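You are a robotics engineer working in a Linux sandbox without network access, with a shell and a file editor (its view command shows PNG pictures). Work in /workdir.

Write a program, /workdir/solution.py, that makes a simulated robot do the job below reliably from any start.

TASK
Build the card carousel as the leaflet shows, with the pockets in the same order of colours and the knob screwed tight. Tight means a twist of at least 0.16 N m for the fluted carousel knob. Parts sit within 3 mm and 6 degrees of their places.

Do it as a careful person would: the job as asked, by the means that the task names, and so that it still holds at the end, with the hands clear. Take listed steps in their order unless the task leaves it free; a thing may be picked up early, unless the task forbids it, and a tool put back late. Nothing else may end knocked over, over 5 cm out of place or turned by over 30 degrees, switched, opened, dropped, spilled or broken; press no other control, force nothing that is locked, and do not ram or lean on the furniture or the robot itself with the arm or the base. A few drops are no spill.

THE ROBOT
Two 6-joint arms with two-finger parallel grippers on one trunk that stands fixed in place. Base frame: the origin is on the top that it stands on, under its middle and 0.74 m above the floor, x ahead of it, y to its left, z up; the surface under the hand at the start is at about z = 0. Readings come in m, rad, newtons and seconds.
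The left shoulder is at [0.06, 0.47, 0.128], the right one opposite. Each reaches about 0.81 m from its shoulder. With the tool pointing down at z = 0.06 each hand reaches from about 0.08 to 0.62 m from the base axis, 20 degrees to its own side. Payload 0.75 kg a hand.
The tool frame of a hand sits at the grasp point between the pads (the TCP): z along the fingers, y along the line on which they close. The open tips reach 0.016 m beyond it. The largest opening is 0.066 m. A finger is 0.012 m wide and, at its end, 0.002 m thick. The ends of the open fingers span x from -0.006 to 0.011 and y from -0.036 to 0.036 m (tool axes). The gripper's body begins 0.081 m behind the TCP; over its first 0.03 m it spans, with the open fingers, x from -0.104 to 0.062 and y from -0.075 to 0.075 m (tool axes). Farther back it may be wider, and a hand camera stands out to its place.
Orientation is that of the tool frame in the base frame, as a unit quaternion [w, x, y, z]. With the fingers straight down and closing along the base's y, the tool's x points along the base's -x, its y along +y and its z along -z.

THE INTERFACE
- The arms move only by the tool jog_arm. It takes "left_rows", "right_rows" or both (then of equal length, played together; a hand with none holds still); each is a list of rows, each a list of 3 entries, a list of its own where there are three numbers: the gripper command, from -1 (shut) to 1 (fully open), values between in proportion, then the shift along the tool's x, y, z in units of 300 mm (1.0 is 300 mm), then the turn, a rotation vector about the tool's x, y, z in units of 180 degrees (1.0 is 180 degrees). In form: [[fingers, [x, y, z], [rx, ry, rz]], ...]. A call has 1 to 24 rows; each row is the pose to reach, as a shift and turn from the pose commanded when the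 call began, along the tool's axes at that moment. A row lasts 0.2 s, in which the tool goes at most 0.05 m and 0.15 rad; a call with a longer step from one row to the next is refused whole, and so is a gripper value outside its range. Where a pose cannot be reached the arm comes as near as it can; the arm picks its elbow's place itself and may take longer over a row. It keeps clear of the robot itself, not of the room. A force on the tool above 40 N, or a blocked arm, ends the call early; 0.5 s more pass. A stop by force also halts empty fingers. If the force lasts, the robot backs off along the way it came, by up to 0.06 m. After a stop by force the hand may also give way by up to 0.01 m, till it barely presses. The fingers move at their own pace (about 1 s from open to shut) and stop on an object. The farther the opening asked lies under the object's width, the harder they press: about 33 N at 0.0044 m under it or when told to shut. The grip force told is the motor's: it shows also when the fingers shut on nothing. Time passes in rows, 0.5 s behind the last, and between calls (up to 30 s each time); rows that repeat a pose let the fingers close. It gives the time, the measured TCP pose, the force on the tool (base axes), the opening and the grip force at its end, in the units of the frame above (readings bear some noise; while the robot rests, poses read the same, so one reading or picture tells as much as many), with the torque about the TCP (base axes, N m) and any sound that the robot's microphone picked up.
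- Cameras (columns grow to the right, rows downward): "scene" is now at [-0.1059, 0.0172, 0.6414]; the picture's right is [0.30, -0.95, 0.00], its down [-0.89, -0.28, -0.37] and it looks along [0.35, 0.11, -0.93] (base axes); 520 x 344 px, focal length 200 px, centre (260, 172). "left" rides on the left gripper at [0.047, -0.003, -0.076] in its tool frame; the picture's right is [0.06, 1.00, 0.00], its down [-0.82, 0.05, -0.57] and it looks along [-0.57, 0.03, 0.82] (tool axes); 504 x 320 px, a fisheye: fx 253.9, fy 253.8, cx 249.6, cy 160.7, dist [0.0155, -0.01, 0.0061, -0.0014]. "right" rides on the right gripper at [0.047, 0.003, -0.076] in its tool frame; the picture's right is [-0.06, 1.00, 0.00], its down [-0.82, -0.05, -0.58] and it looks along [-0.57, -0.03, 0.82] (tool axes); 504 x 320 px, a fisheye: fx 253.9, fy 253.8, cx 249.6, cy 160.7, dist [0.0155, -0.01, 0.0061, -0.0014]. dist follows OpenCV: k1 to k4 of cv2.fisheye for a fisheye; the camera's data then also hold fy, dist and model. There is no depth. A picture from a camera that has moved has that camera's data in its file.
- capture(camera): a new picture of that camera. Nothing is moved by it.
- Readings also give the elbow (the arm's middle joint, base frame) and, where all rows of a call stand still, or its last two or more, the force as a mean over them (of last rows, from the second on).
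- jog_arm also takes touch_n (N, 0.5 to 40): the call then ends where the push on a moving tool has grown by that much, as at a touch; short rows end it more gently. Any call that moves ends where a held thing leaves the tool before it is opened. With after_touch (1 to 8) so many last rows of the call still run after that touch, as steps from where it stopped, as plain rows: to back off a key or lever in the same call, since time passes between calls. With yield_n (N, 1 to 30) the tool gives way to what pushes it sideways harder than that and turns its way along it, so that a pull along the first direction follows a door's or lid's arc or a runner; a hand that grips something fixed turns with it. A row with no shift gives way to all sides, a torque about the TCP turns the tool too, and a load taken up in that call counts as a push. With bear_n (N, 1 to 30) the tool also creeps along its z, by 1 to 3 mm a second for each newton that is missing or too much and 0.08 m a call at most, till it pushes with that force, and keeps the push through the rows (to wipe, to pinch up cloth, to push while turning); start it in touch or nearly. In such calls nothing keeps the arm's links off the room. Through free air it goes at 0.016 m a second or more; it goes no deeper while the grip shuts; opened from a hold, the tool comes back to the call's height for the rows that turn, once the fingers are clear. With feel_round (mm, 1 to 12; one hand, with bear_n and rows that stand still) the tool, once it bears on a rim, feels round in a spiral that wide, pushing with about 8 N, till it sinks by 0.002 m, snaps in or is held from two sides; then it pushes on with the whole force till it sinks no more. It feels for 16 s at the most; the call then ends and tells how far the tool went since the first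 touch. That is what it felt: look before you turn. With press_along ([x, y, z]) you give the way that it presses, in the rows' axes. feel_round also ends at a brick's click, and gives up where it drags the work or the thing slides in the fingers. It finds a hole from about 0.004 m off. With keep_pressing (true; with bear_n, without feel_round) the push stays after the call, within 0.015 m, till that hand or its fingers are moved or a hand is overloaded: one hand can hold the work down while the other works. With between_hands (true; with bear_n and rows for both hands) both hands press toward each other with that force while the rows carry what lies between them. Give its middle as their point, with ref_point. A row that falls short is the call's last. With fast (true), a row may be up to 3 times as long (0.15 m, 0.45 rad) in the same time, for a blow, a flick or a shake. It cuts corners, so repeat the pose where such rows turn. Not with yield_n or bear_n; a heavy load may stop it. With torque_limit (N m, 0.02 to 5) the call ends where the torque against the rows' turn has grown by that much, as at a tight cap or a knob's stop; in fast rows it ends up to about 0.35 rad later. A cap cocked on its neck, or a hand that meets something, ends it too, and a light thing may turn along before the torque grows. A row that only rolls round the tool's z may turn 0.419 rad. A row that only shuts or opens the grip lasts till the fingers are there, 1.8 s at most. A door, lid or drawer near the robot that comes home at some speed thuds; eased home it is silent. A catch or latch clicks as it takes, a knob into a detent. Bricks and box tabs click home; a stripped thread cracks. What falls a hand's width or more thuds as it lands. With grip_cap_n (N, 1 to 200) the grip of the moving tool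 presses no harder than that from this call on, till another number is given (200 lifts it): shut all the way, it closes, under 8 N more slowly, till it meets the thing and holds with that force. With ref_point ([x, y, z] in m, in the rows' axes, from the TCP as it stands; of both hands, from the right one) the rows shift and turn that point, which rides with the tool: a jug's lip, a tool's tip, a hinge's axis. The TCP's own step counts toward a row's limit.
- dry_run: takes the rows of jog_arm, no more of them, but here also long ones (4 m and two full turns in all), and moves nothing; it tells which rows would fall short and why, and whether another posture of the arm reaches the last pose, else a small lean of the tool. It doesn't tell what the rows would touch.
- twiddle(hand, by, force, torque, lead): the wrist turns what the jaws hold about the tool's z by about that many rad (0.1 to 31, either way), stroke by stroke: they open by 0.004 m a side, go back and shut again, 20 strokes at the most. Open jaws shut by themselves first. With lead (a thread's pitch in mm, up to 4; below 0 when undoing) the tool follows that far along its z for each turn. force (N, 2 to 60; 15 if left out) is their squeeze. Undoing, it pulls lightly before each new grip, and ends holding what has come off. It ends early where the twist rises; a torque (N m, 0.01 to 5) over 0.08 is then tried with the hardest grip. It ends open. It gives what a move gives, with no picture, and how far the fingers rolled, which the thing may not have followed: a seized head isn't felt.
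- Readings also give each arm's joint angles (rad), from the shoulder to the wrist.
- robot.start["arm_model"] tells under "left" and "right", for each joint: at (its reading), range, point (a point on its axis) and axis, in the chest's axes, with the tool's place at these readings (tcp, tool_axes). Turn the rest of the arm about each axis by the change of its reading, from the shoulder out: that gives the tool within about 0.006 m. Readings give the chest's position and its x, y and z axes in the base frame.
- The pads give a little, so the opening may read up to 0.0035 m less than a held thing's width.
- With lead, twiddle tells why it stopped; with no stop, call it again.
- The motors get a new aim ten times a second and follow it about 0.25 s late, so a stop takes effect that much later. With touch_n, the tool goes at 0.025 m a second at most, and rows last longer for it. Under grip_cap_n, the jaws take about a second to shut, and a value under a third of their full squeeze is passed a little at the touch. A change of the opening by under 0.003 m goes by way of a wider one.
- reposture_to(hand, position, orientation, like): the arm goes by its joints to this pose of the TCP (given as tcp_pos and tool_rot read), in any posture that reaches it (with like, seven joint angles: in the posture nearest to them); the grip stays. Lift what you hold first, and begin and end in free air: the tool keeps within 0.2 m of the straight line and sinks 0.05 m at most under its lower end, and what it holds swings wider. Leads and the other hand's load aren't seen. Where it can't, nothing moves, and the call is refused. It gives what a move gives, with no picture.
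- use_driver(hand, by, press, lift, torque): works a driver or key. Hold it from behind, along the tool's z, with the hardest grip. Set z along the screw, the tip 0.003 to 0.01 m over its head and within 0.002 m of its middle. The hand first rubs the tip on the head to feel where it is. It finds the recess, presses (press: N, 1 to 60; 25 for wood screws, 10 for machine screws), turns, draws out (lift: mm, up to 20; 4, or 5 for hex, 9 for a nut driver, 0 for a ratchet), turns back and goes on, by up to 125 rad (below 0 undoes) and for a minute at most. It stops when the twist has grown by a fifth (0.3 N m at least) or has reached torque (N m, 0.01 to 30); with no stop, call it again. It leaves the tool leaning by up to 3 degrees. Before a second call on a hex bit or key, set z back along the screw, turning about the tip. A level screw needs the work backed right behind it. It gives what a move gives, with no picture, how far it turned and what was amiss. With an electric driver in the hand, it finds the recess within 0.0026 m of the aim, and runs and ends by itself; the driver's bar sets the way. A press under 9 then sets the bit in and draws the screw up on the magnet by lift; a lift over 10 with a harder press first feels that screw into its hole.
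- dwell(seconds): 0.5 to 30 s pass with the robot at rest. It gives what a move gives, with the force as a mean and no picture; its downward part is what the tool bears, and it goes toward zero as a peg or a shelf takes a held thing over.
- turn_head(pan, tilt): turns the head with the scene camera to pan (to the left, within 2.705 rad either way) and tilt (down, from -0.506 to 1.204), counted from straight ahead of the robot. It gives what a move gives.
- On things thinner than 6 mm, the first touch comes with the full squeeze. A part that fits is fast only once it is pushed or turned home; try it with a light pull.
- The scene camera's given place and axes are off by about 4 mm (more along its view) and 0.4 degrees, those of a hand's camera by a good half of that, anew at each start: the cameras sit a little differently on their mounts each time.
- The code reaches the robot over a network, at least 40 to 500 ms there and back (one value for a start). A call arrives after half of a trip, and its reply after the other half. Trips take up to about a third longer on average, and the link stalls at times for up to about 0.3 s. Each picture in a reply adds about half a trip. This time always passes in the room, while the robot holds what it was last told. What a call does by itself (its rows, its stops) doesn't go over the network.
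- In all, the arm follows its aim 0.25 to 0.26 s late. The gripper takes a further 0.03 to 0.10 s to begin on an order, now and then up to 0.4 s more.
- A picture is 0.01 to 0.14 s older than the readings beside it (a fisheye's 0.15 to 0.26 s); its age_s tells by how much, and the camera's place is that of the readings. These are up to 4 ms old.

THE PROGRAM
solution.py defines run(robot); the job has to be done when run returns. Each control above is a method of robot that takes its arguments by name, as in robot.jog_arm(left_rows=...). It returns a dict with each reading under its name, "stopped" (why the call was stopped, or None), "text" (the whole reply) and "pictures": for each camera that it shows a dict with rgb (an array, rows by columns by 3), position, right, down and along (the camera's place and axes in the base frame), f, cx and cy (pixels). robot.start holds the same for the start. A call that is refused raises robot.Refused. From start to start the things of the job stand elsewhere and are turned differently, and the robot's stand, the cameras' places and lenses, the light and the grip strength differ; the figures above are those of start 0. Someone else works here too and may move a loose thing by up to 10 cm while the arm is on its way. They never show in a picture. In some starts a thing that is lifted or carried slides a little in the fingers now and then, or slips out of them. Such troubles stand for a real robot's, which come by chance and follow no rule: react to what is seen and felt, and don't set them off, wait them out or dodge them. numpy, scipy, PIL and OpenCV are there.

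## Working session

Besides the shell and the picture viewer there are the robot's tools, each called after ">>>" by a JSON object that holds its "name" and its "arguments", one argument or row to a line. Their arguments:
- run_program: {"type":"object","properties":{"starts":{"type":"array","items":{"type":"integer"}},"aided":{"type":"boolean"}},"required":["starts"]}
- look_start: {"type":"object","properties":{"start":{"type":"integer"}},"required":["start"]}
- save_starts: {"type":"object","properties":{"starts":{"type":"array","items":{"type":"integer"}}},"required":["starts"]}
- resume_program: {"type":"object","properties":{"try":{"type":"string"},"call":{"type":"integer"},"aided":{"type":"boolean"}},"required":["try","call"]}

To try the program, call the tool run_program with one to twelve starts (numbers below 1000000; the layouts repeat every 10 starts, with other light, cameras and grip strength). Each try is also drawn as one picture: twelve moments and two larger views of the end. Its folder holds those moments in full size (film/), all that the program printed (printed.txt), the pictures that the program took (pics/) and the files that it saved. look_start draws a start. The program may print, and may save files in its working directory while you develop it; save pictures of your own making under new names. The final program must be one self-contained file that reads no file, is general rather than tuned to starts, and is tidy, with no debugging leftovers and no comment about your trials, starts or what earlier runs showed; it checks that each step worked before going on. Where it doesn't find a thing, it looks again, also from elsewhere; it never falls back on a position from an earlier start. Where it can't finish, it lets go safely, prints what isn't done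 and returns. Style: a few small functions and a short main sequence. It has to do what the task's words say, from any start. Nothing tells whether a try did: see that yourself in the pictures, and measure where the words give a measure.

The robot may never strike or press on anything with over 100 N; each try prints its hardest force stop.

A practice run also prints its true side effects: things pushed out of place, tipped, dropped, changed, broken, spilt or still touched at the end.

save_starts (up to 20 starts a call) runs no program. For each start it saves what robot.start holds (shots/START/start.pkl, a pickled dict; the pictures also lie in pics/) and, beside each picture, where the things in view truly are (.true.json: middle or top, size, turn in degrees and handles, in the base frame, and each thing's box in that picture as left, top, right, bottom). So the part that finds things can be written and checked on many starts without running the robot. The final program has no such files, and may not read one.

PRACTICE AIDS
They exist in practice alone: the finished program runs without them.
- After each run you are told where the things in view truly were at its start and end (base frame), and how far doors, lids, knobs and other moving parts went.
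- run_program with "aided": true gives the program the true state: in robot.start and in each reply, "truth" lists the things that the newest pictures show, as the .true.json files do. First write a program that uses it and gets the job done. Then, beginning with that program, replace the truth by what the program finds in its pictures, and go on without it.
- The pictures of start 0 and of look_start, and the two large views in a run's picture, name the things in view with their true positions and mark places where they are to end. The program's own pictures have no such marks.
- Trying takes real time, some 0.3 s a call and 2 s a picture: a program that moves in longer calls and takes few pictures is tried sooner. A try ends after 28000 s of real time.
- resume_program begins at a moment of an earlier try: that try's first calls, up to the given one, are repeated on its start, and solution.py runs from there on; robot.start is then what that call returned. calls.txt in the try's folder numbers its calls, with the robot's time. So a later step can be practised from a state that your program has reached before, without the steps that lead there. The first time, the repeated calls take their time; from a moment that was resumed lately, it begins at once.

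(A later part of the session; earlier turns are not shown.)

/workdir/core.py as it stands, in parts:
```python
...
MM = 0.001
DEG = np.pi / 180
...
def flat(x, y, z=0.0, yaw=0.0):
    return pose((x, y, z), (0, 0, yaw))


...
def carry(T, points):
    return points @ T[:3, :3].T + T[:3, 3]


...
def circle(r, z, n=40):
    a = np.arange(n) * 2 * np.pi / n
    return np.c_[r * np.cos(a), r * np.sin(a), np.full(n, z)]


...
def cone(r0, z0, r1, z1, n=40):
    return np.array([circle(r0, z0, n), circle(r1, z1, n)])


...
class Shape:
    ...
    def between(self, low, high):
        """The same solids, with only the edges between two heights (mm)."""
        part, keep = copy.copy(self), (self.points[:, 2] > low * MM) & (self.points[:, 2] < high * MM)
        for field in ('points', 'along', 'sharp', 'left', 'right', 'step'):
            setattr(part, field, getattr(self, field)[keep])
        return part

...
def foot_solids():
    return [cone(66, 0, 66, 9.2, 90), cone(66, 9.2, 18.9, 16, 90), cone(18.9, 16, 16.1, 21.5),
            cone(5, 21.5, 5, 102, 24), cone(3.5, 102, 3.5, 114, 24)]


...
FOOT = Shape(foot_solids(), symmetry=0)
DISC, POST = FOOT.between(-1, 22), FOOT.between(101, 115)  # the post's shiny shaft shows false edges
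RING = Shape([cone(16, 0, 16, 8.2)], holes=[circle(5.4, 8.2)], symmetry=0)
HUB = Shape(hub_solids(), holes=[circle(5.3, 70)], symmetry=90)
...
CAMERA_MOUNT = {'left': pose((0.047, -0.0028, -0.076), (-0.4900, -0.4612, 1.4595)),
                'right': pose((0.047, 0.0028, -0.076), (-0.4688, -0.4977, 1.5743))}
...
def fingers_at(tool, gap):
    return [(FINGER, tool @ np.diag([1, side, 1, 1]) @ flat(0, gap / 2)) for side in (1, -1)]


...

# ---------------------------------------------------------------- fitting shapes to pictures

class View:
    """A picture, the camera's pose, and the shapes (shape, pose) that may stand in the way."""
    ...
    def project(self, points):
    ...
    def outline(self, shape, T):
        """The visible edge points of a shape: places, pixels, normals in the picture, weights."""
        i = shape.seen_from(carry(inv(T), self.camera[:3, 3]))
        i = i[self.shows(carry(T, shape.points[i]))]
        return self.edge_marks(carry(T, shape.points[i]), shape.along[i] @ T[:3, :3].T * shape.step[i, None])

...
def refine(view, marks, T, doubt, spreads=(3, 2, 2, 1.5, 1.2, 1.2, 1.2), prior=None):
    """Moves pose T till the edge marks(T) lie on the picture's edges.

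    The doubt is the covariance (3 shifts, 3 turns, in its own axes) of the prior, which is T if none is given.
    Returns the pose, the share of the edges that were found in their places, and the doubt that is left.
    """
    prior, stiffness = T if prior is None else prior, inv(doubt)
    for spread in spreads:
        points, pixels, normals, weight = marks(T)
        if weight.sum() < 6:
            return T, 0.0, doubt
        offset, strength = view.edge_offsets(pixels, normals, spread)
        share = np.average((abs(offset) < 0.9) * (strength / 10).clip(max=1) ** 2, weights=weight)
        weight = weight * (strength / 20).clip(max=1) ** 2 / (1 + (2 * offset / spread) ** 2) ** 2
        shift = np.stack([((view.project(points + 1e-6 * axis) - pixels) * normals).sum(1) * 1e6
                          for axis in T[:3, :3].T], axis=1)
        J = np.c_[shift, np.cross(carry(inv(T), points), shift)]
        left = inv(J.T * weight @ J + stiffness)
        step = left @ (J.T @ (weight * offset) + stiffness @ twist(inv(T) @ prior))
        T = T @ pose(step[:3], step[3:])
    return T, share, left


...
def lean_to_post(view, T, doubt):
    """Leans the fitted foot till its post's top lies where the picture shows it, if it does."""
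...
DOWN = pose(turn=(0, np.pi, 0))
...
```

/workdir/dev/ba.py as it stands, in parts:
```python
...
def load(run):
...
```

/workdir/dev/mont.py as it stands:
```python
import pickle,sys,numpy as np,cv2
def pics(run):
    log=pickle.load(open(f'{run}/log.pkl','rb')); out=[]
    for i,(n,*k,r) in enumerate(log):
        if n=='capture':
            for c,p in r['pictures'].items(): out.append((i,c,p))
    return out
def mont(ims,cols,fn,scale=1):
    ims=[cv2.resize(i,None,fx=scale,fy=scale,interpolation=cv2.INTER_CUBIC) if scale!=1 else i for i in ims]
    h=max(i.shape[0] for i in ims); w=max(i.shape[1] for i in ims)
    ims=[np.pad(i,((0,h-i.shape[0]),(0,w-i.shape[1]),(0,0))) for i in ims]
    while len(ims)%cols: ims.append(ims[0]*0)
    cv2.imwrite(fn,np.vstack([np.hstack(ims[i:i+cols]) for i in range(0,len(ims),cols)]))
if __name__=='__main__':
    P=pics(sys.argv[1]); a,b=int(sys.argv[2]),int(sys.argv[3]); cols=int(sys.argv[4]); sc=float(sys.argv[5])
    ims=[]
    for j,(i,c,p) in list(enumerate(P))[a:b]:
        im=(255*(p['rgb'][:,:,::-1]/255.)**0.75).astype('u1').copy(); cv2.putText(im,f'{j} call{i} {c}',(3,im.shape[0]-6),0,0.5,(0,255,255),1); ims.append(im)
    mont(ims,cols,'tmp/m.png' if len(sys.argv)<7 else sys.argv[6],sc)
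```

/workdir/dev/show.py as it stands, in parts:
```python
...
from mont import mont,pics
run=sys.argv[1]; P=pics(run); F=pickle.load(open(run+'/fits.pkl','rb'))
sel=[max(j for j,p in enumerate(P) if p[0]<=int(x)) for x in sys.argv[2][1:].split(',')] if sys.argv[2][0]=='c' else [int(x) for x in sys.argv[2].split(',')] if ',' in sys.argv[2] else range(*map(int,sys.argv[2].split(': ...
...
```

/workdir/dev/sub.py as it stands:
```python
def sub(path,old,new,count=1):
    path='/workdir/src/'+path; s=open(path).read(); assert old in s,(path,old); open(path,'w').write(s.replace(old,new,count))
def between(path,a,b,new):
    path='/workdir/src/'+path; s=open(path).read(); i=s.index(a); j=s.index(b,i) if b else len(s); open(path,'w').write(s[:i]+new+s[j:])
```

View /workdir/tmp/m.png

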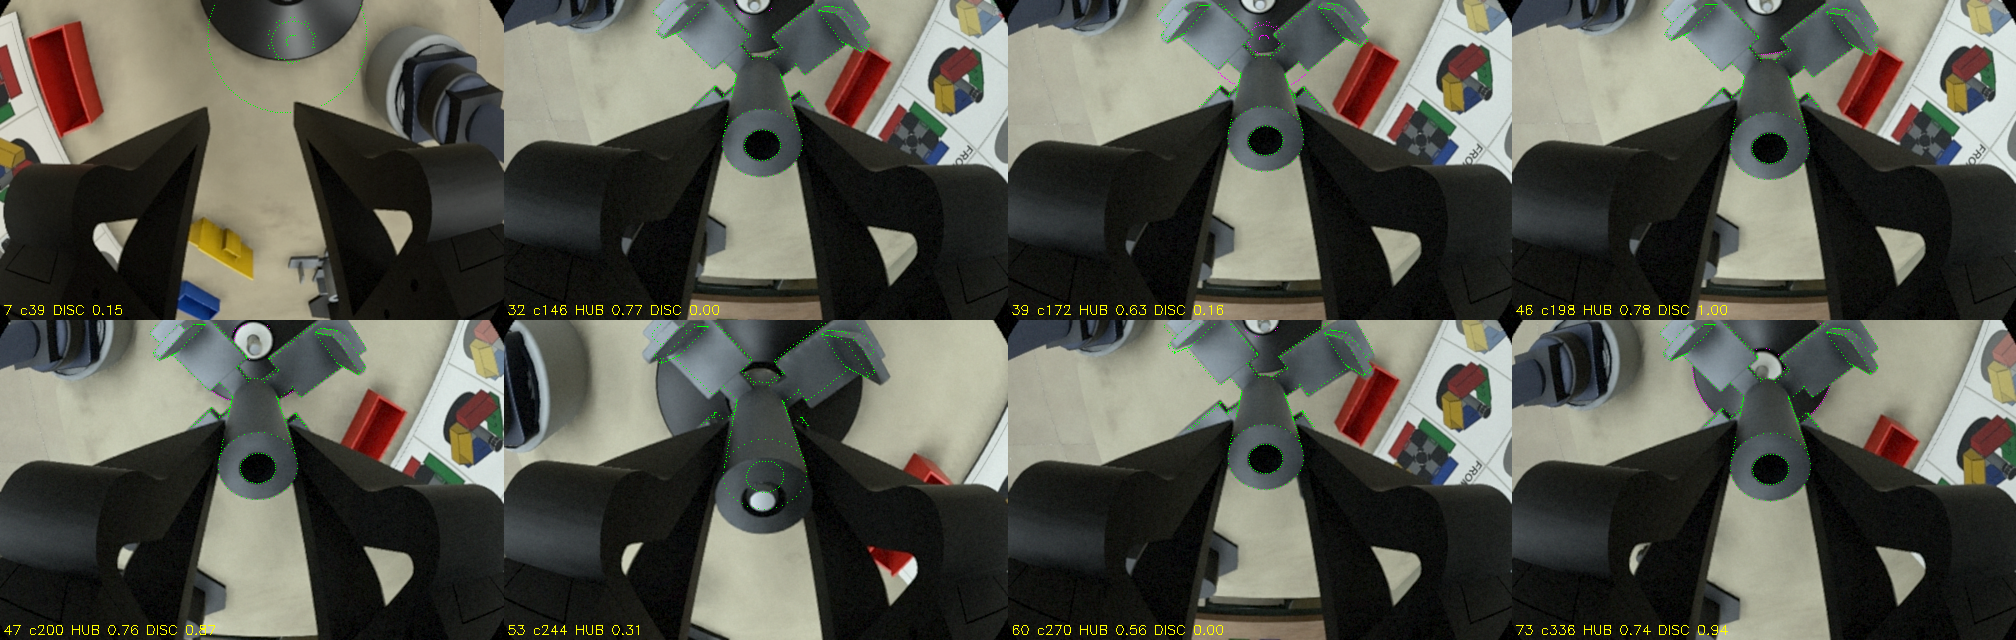

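```bash
cd /workdir; cat > tmp/t_post.py <<'E'
import sys,pickle; sys.path[:0]=['.','dev']
import core
from core import *
from mont import mont
core.note=lambda *a:None
ims=[]
for run in sys.argv[1:]:
    L=pickle.load(open(run+'/log.pkl','rb')); F=pickle.load(open(run+'/fits.pkl','rb')); n=0
    for f in F:
        if f['shape']!='DISC' or f['share']<0.5: continue
        side=L[f['call']][1]['camera']; view=View(L[f['call']][2]['pictures'][side],f['camera']); view.screens=[(getattr(core,s),P) for s,P in f['screens']]
        T,share,left=refine(view,lambda P:view.outline(DISC,P),f['T'],f['doubt'],(1.2,1.2),f['prior'])
        if view.outline(POST,T)[3].sum()<6: continue
        n+=1
        if n>12: break
        T2,_=lean_to_post(view,T,left)
        c=view.project(carry(T,np.array([0,0,0.11]))).round().astype(int); s=4; r=20
        im=cv2.copyMakeBorder(view.lens['rgb'][:,:,::-1],40,40,40,40,0)[c[1]+40-r:c[1]+40+r,c[0]+40-r:c[0]+40+r]
        im=cv2.resize(im,None,fx=s,fy=s,interpolation=cv2.INTER_CUBIC)
        for P,col in ((T,(0,0,255)),(T2,(0,255,0))):
            for q in view.project(carry(P,circle(3.5,114,16)*MM)): cv2.circle(im,tuple(((q-c+r+.5)*s-.5).round().astype(int).tolist()),0,col,-1)
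        cv2.putText(im,f"{run[-2:]} c{f['call']} {np.sqrt(left[3,3])/DEG:.1f} {np.sqrt(left[4,4])/DEG:.1f}",(3,12),0,0.4,(0,255,255),1); ims.append(im)
mont(ims,12,'tmp/m.png')
E
python tmp/t_post.py runs/021_start12 runs/021_start13 runs/021_start14 runs/021_start19
```

```text
(no output)
```

View /workdir/tmp/m.png

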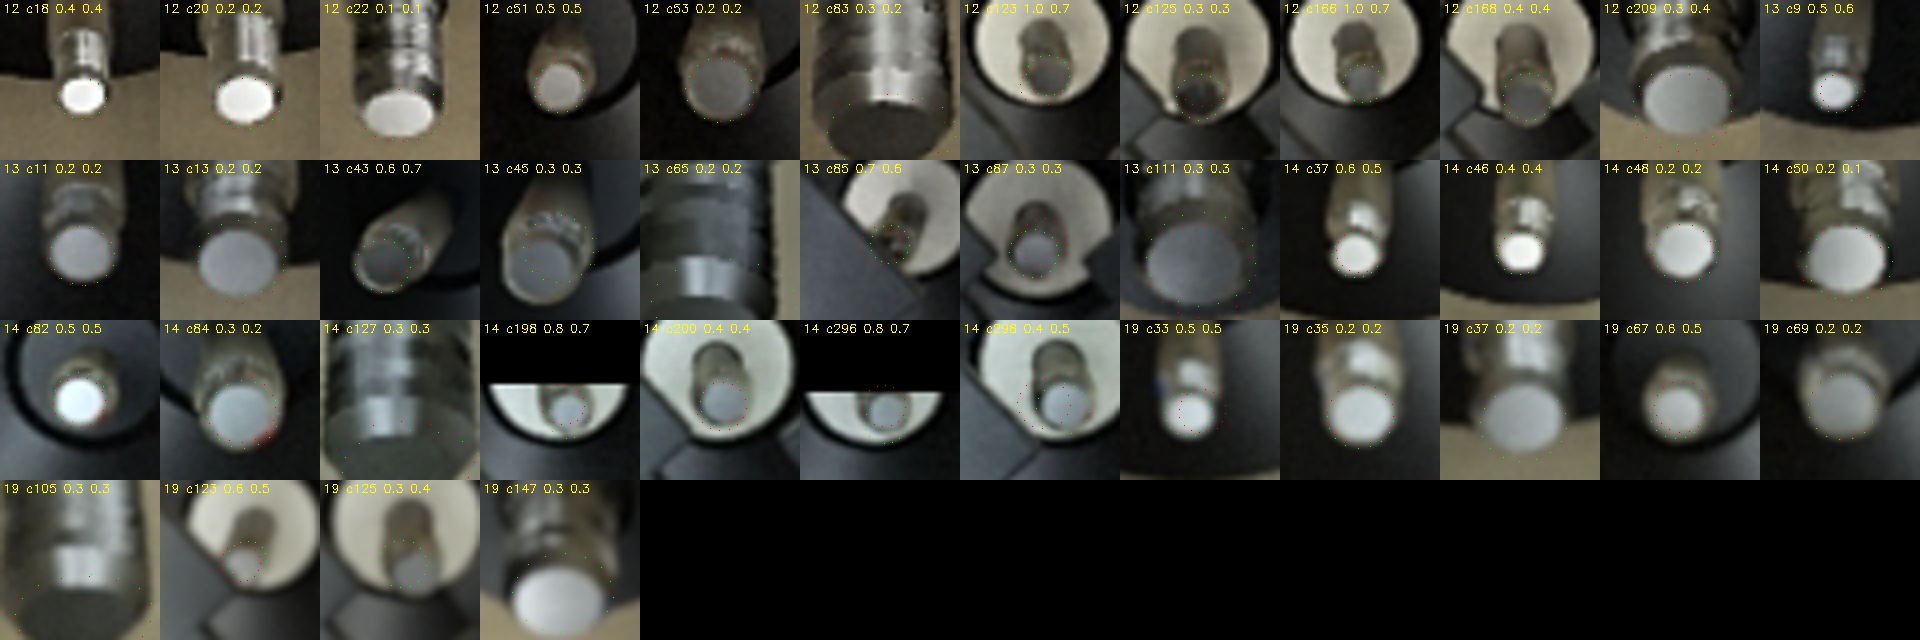

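```bash
cd /workdir; PYTHONPATH=dev python - <<'E'
from sub import *
sub('a_geometry.py',"cone(5, 21.5, 5, 102, 24), cone(3.5, 102, 3.5, 114, 24)]","cone(5, 21.5, 5, 102, 24), cone(4, 102, 4, 113, 24), cone(4, 113, 3, 114, 24)]")
sub('a_geometry.py',"FOOT.between(101, 115)","FOOT.between(113.9, 115)")
sub('b_vision.py',"if weight.sum() < 6:\n            return T, 0.0, doubt","if weight.sum() < 5:\n            return T, 0.0, doubt")
E
sh build.sh; cat > tmp/t_view.py <<'E'
import sys,pickle; sys.path[:0]=['.','dev']
from core import *
pic=pickle.load(open('shots/0/start.pkl','rb'))['pictures']['left']
for yaw in (45,0):
  G=flat(0,0,0.046,yaw*DEG)@DOWN@flat(-3.6*MM,0,-16.4*MM)
  for h in (40,12,4):
    line=[]
    for ax,ay in ((-15,0),(0,0),(12,0),(24,0),(15,15),(20,25)):
        tool=flat(0,0,0.114+h*MM)@G@flat(-ax*MM,ay*MM); v=View(pic,tool@CAMERA_MOUNT['left']); v.screens=fingers_at(tool,0.0235)+[(HUB,tool@inv(G))]
        line.append('%3.0f/%2.0f'%(v.outline(DISC,np.eye(4))[3].sum(),v.outline(POST,np.eye(4))[3].sum()))
    print(yaw,h,*line)
E
python tmp/t_view.py; sed -i 's/circle(3.5,114,16)/circle(3,114,12)/; s/,0,col,-1)/,1,col,-1)/; s/sum()<6/sum()<5/' tmp/t_post.py; python tmp/t_post.py runs/021_start12 runs/021_start13 runs/021_start14 runs/021_start19
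```

```text
45 40  51/ 0  50/ 0  50/ 9  56/ 9  56/ 0  57/ 0
45 12  56/ 0  47/ 0  59/ 8  62/11  70/ 0  54/ 0
45 4  54/ 0  49/ 0  63/ 6  62/11  67/ 0  50/ 0
0 40  58/ 0  47/ 0  40/ 0  45/ 0  59/ 2  63/ 9
0 12  62/ 0  56/ 0  42/ 0  40/ 0  56/ 8  71/10
0 4  63/ 0  55/ 0  44/ 0  42/ 0  58/11  72/11
```

View /workdir/tmp/m.png

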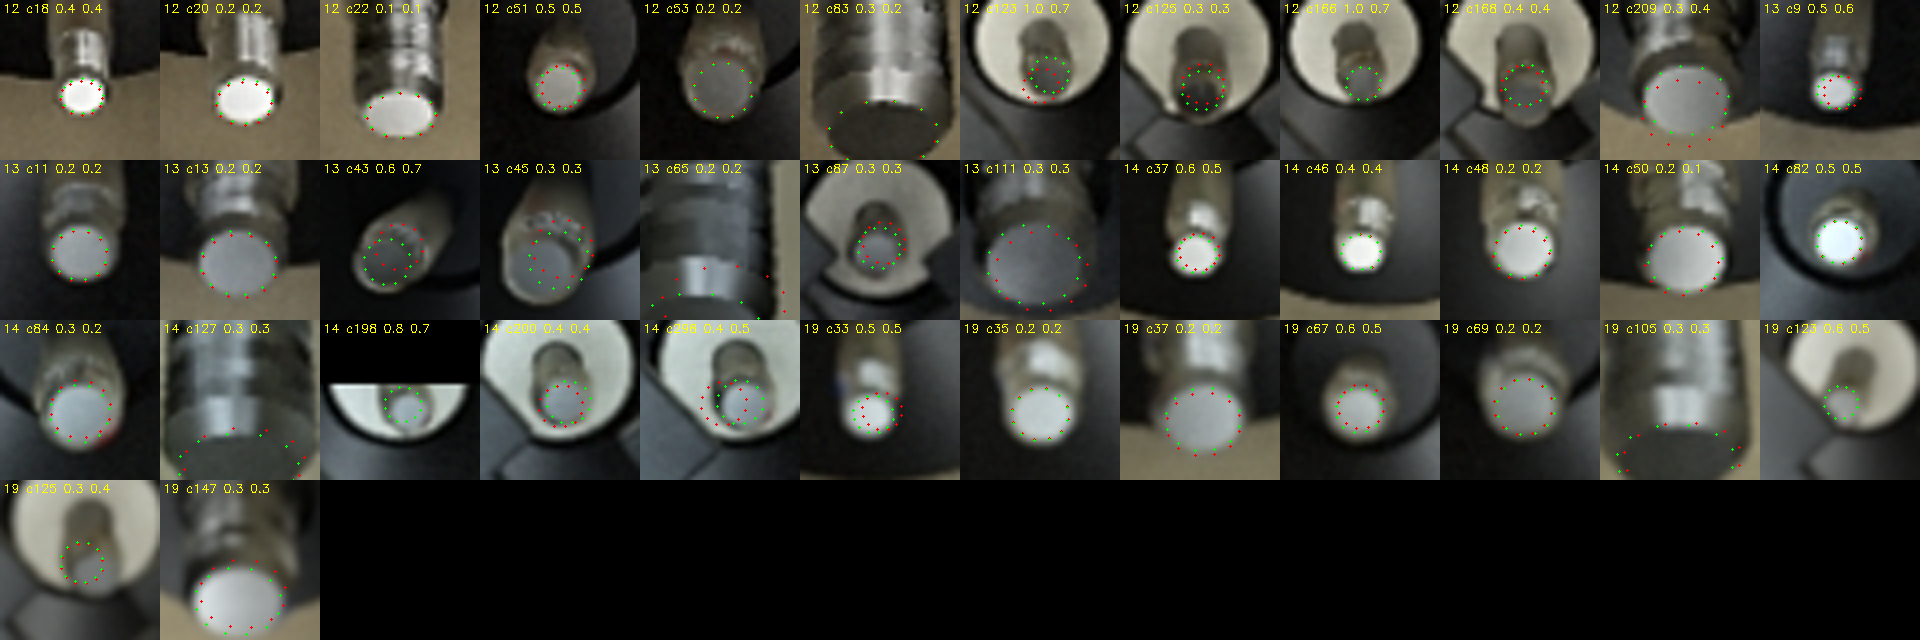

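```bash
cd /workdir; sed -i 's/^ims=\[\]/ims=[]\nP_=FOOT.between(101.9,115); k=~((abs(P_.points[:,2]-0.102)<1e-5)\&(norm(P_.points[:,:2],axis=1)<0.0045))\nfor f_ in ("points","along","sharp","left","right","step"): setattr(P_,f_,getattr(P_,f_)[k])\nP_.sharp=P_.points[:,2]>0.1139; core.POST=P_/' tmp/t_post.py; python tmp/t_post.py runs/021_start12 runs/021_start13 runs/021_start14 runs/021_start19
```

```text
(no output)
```

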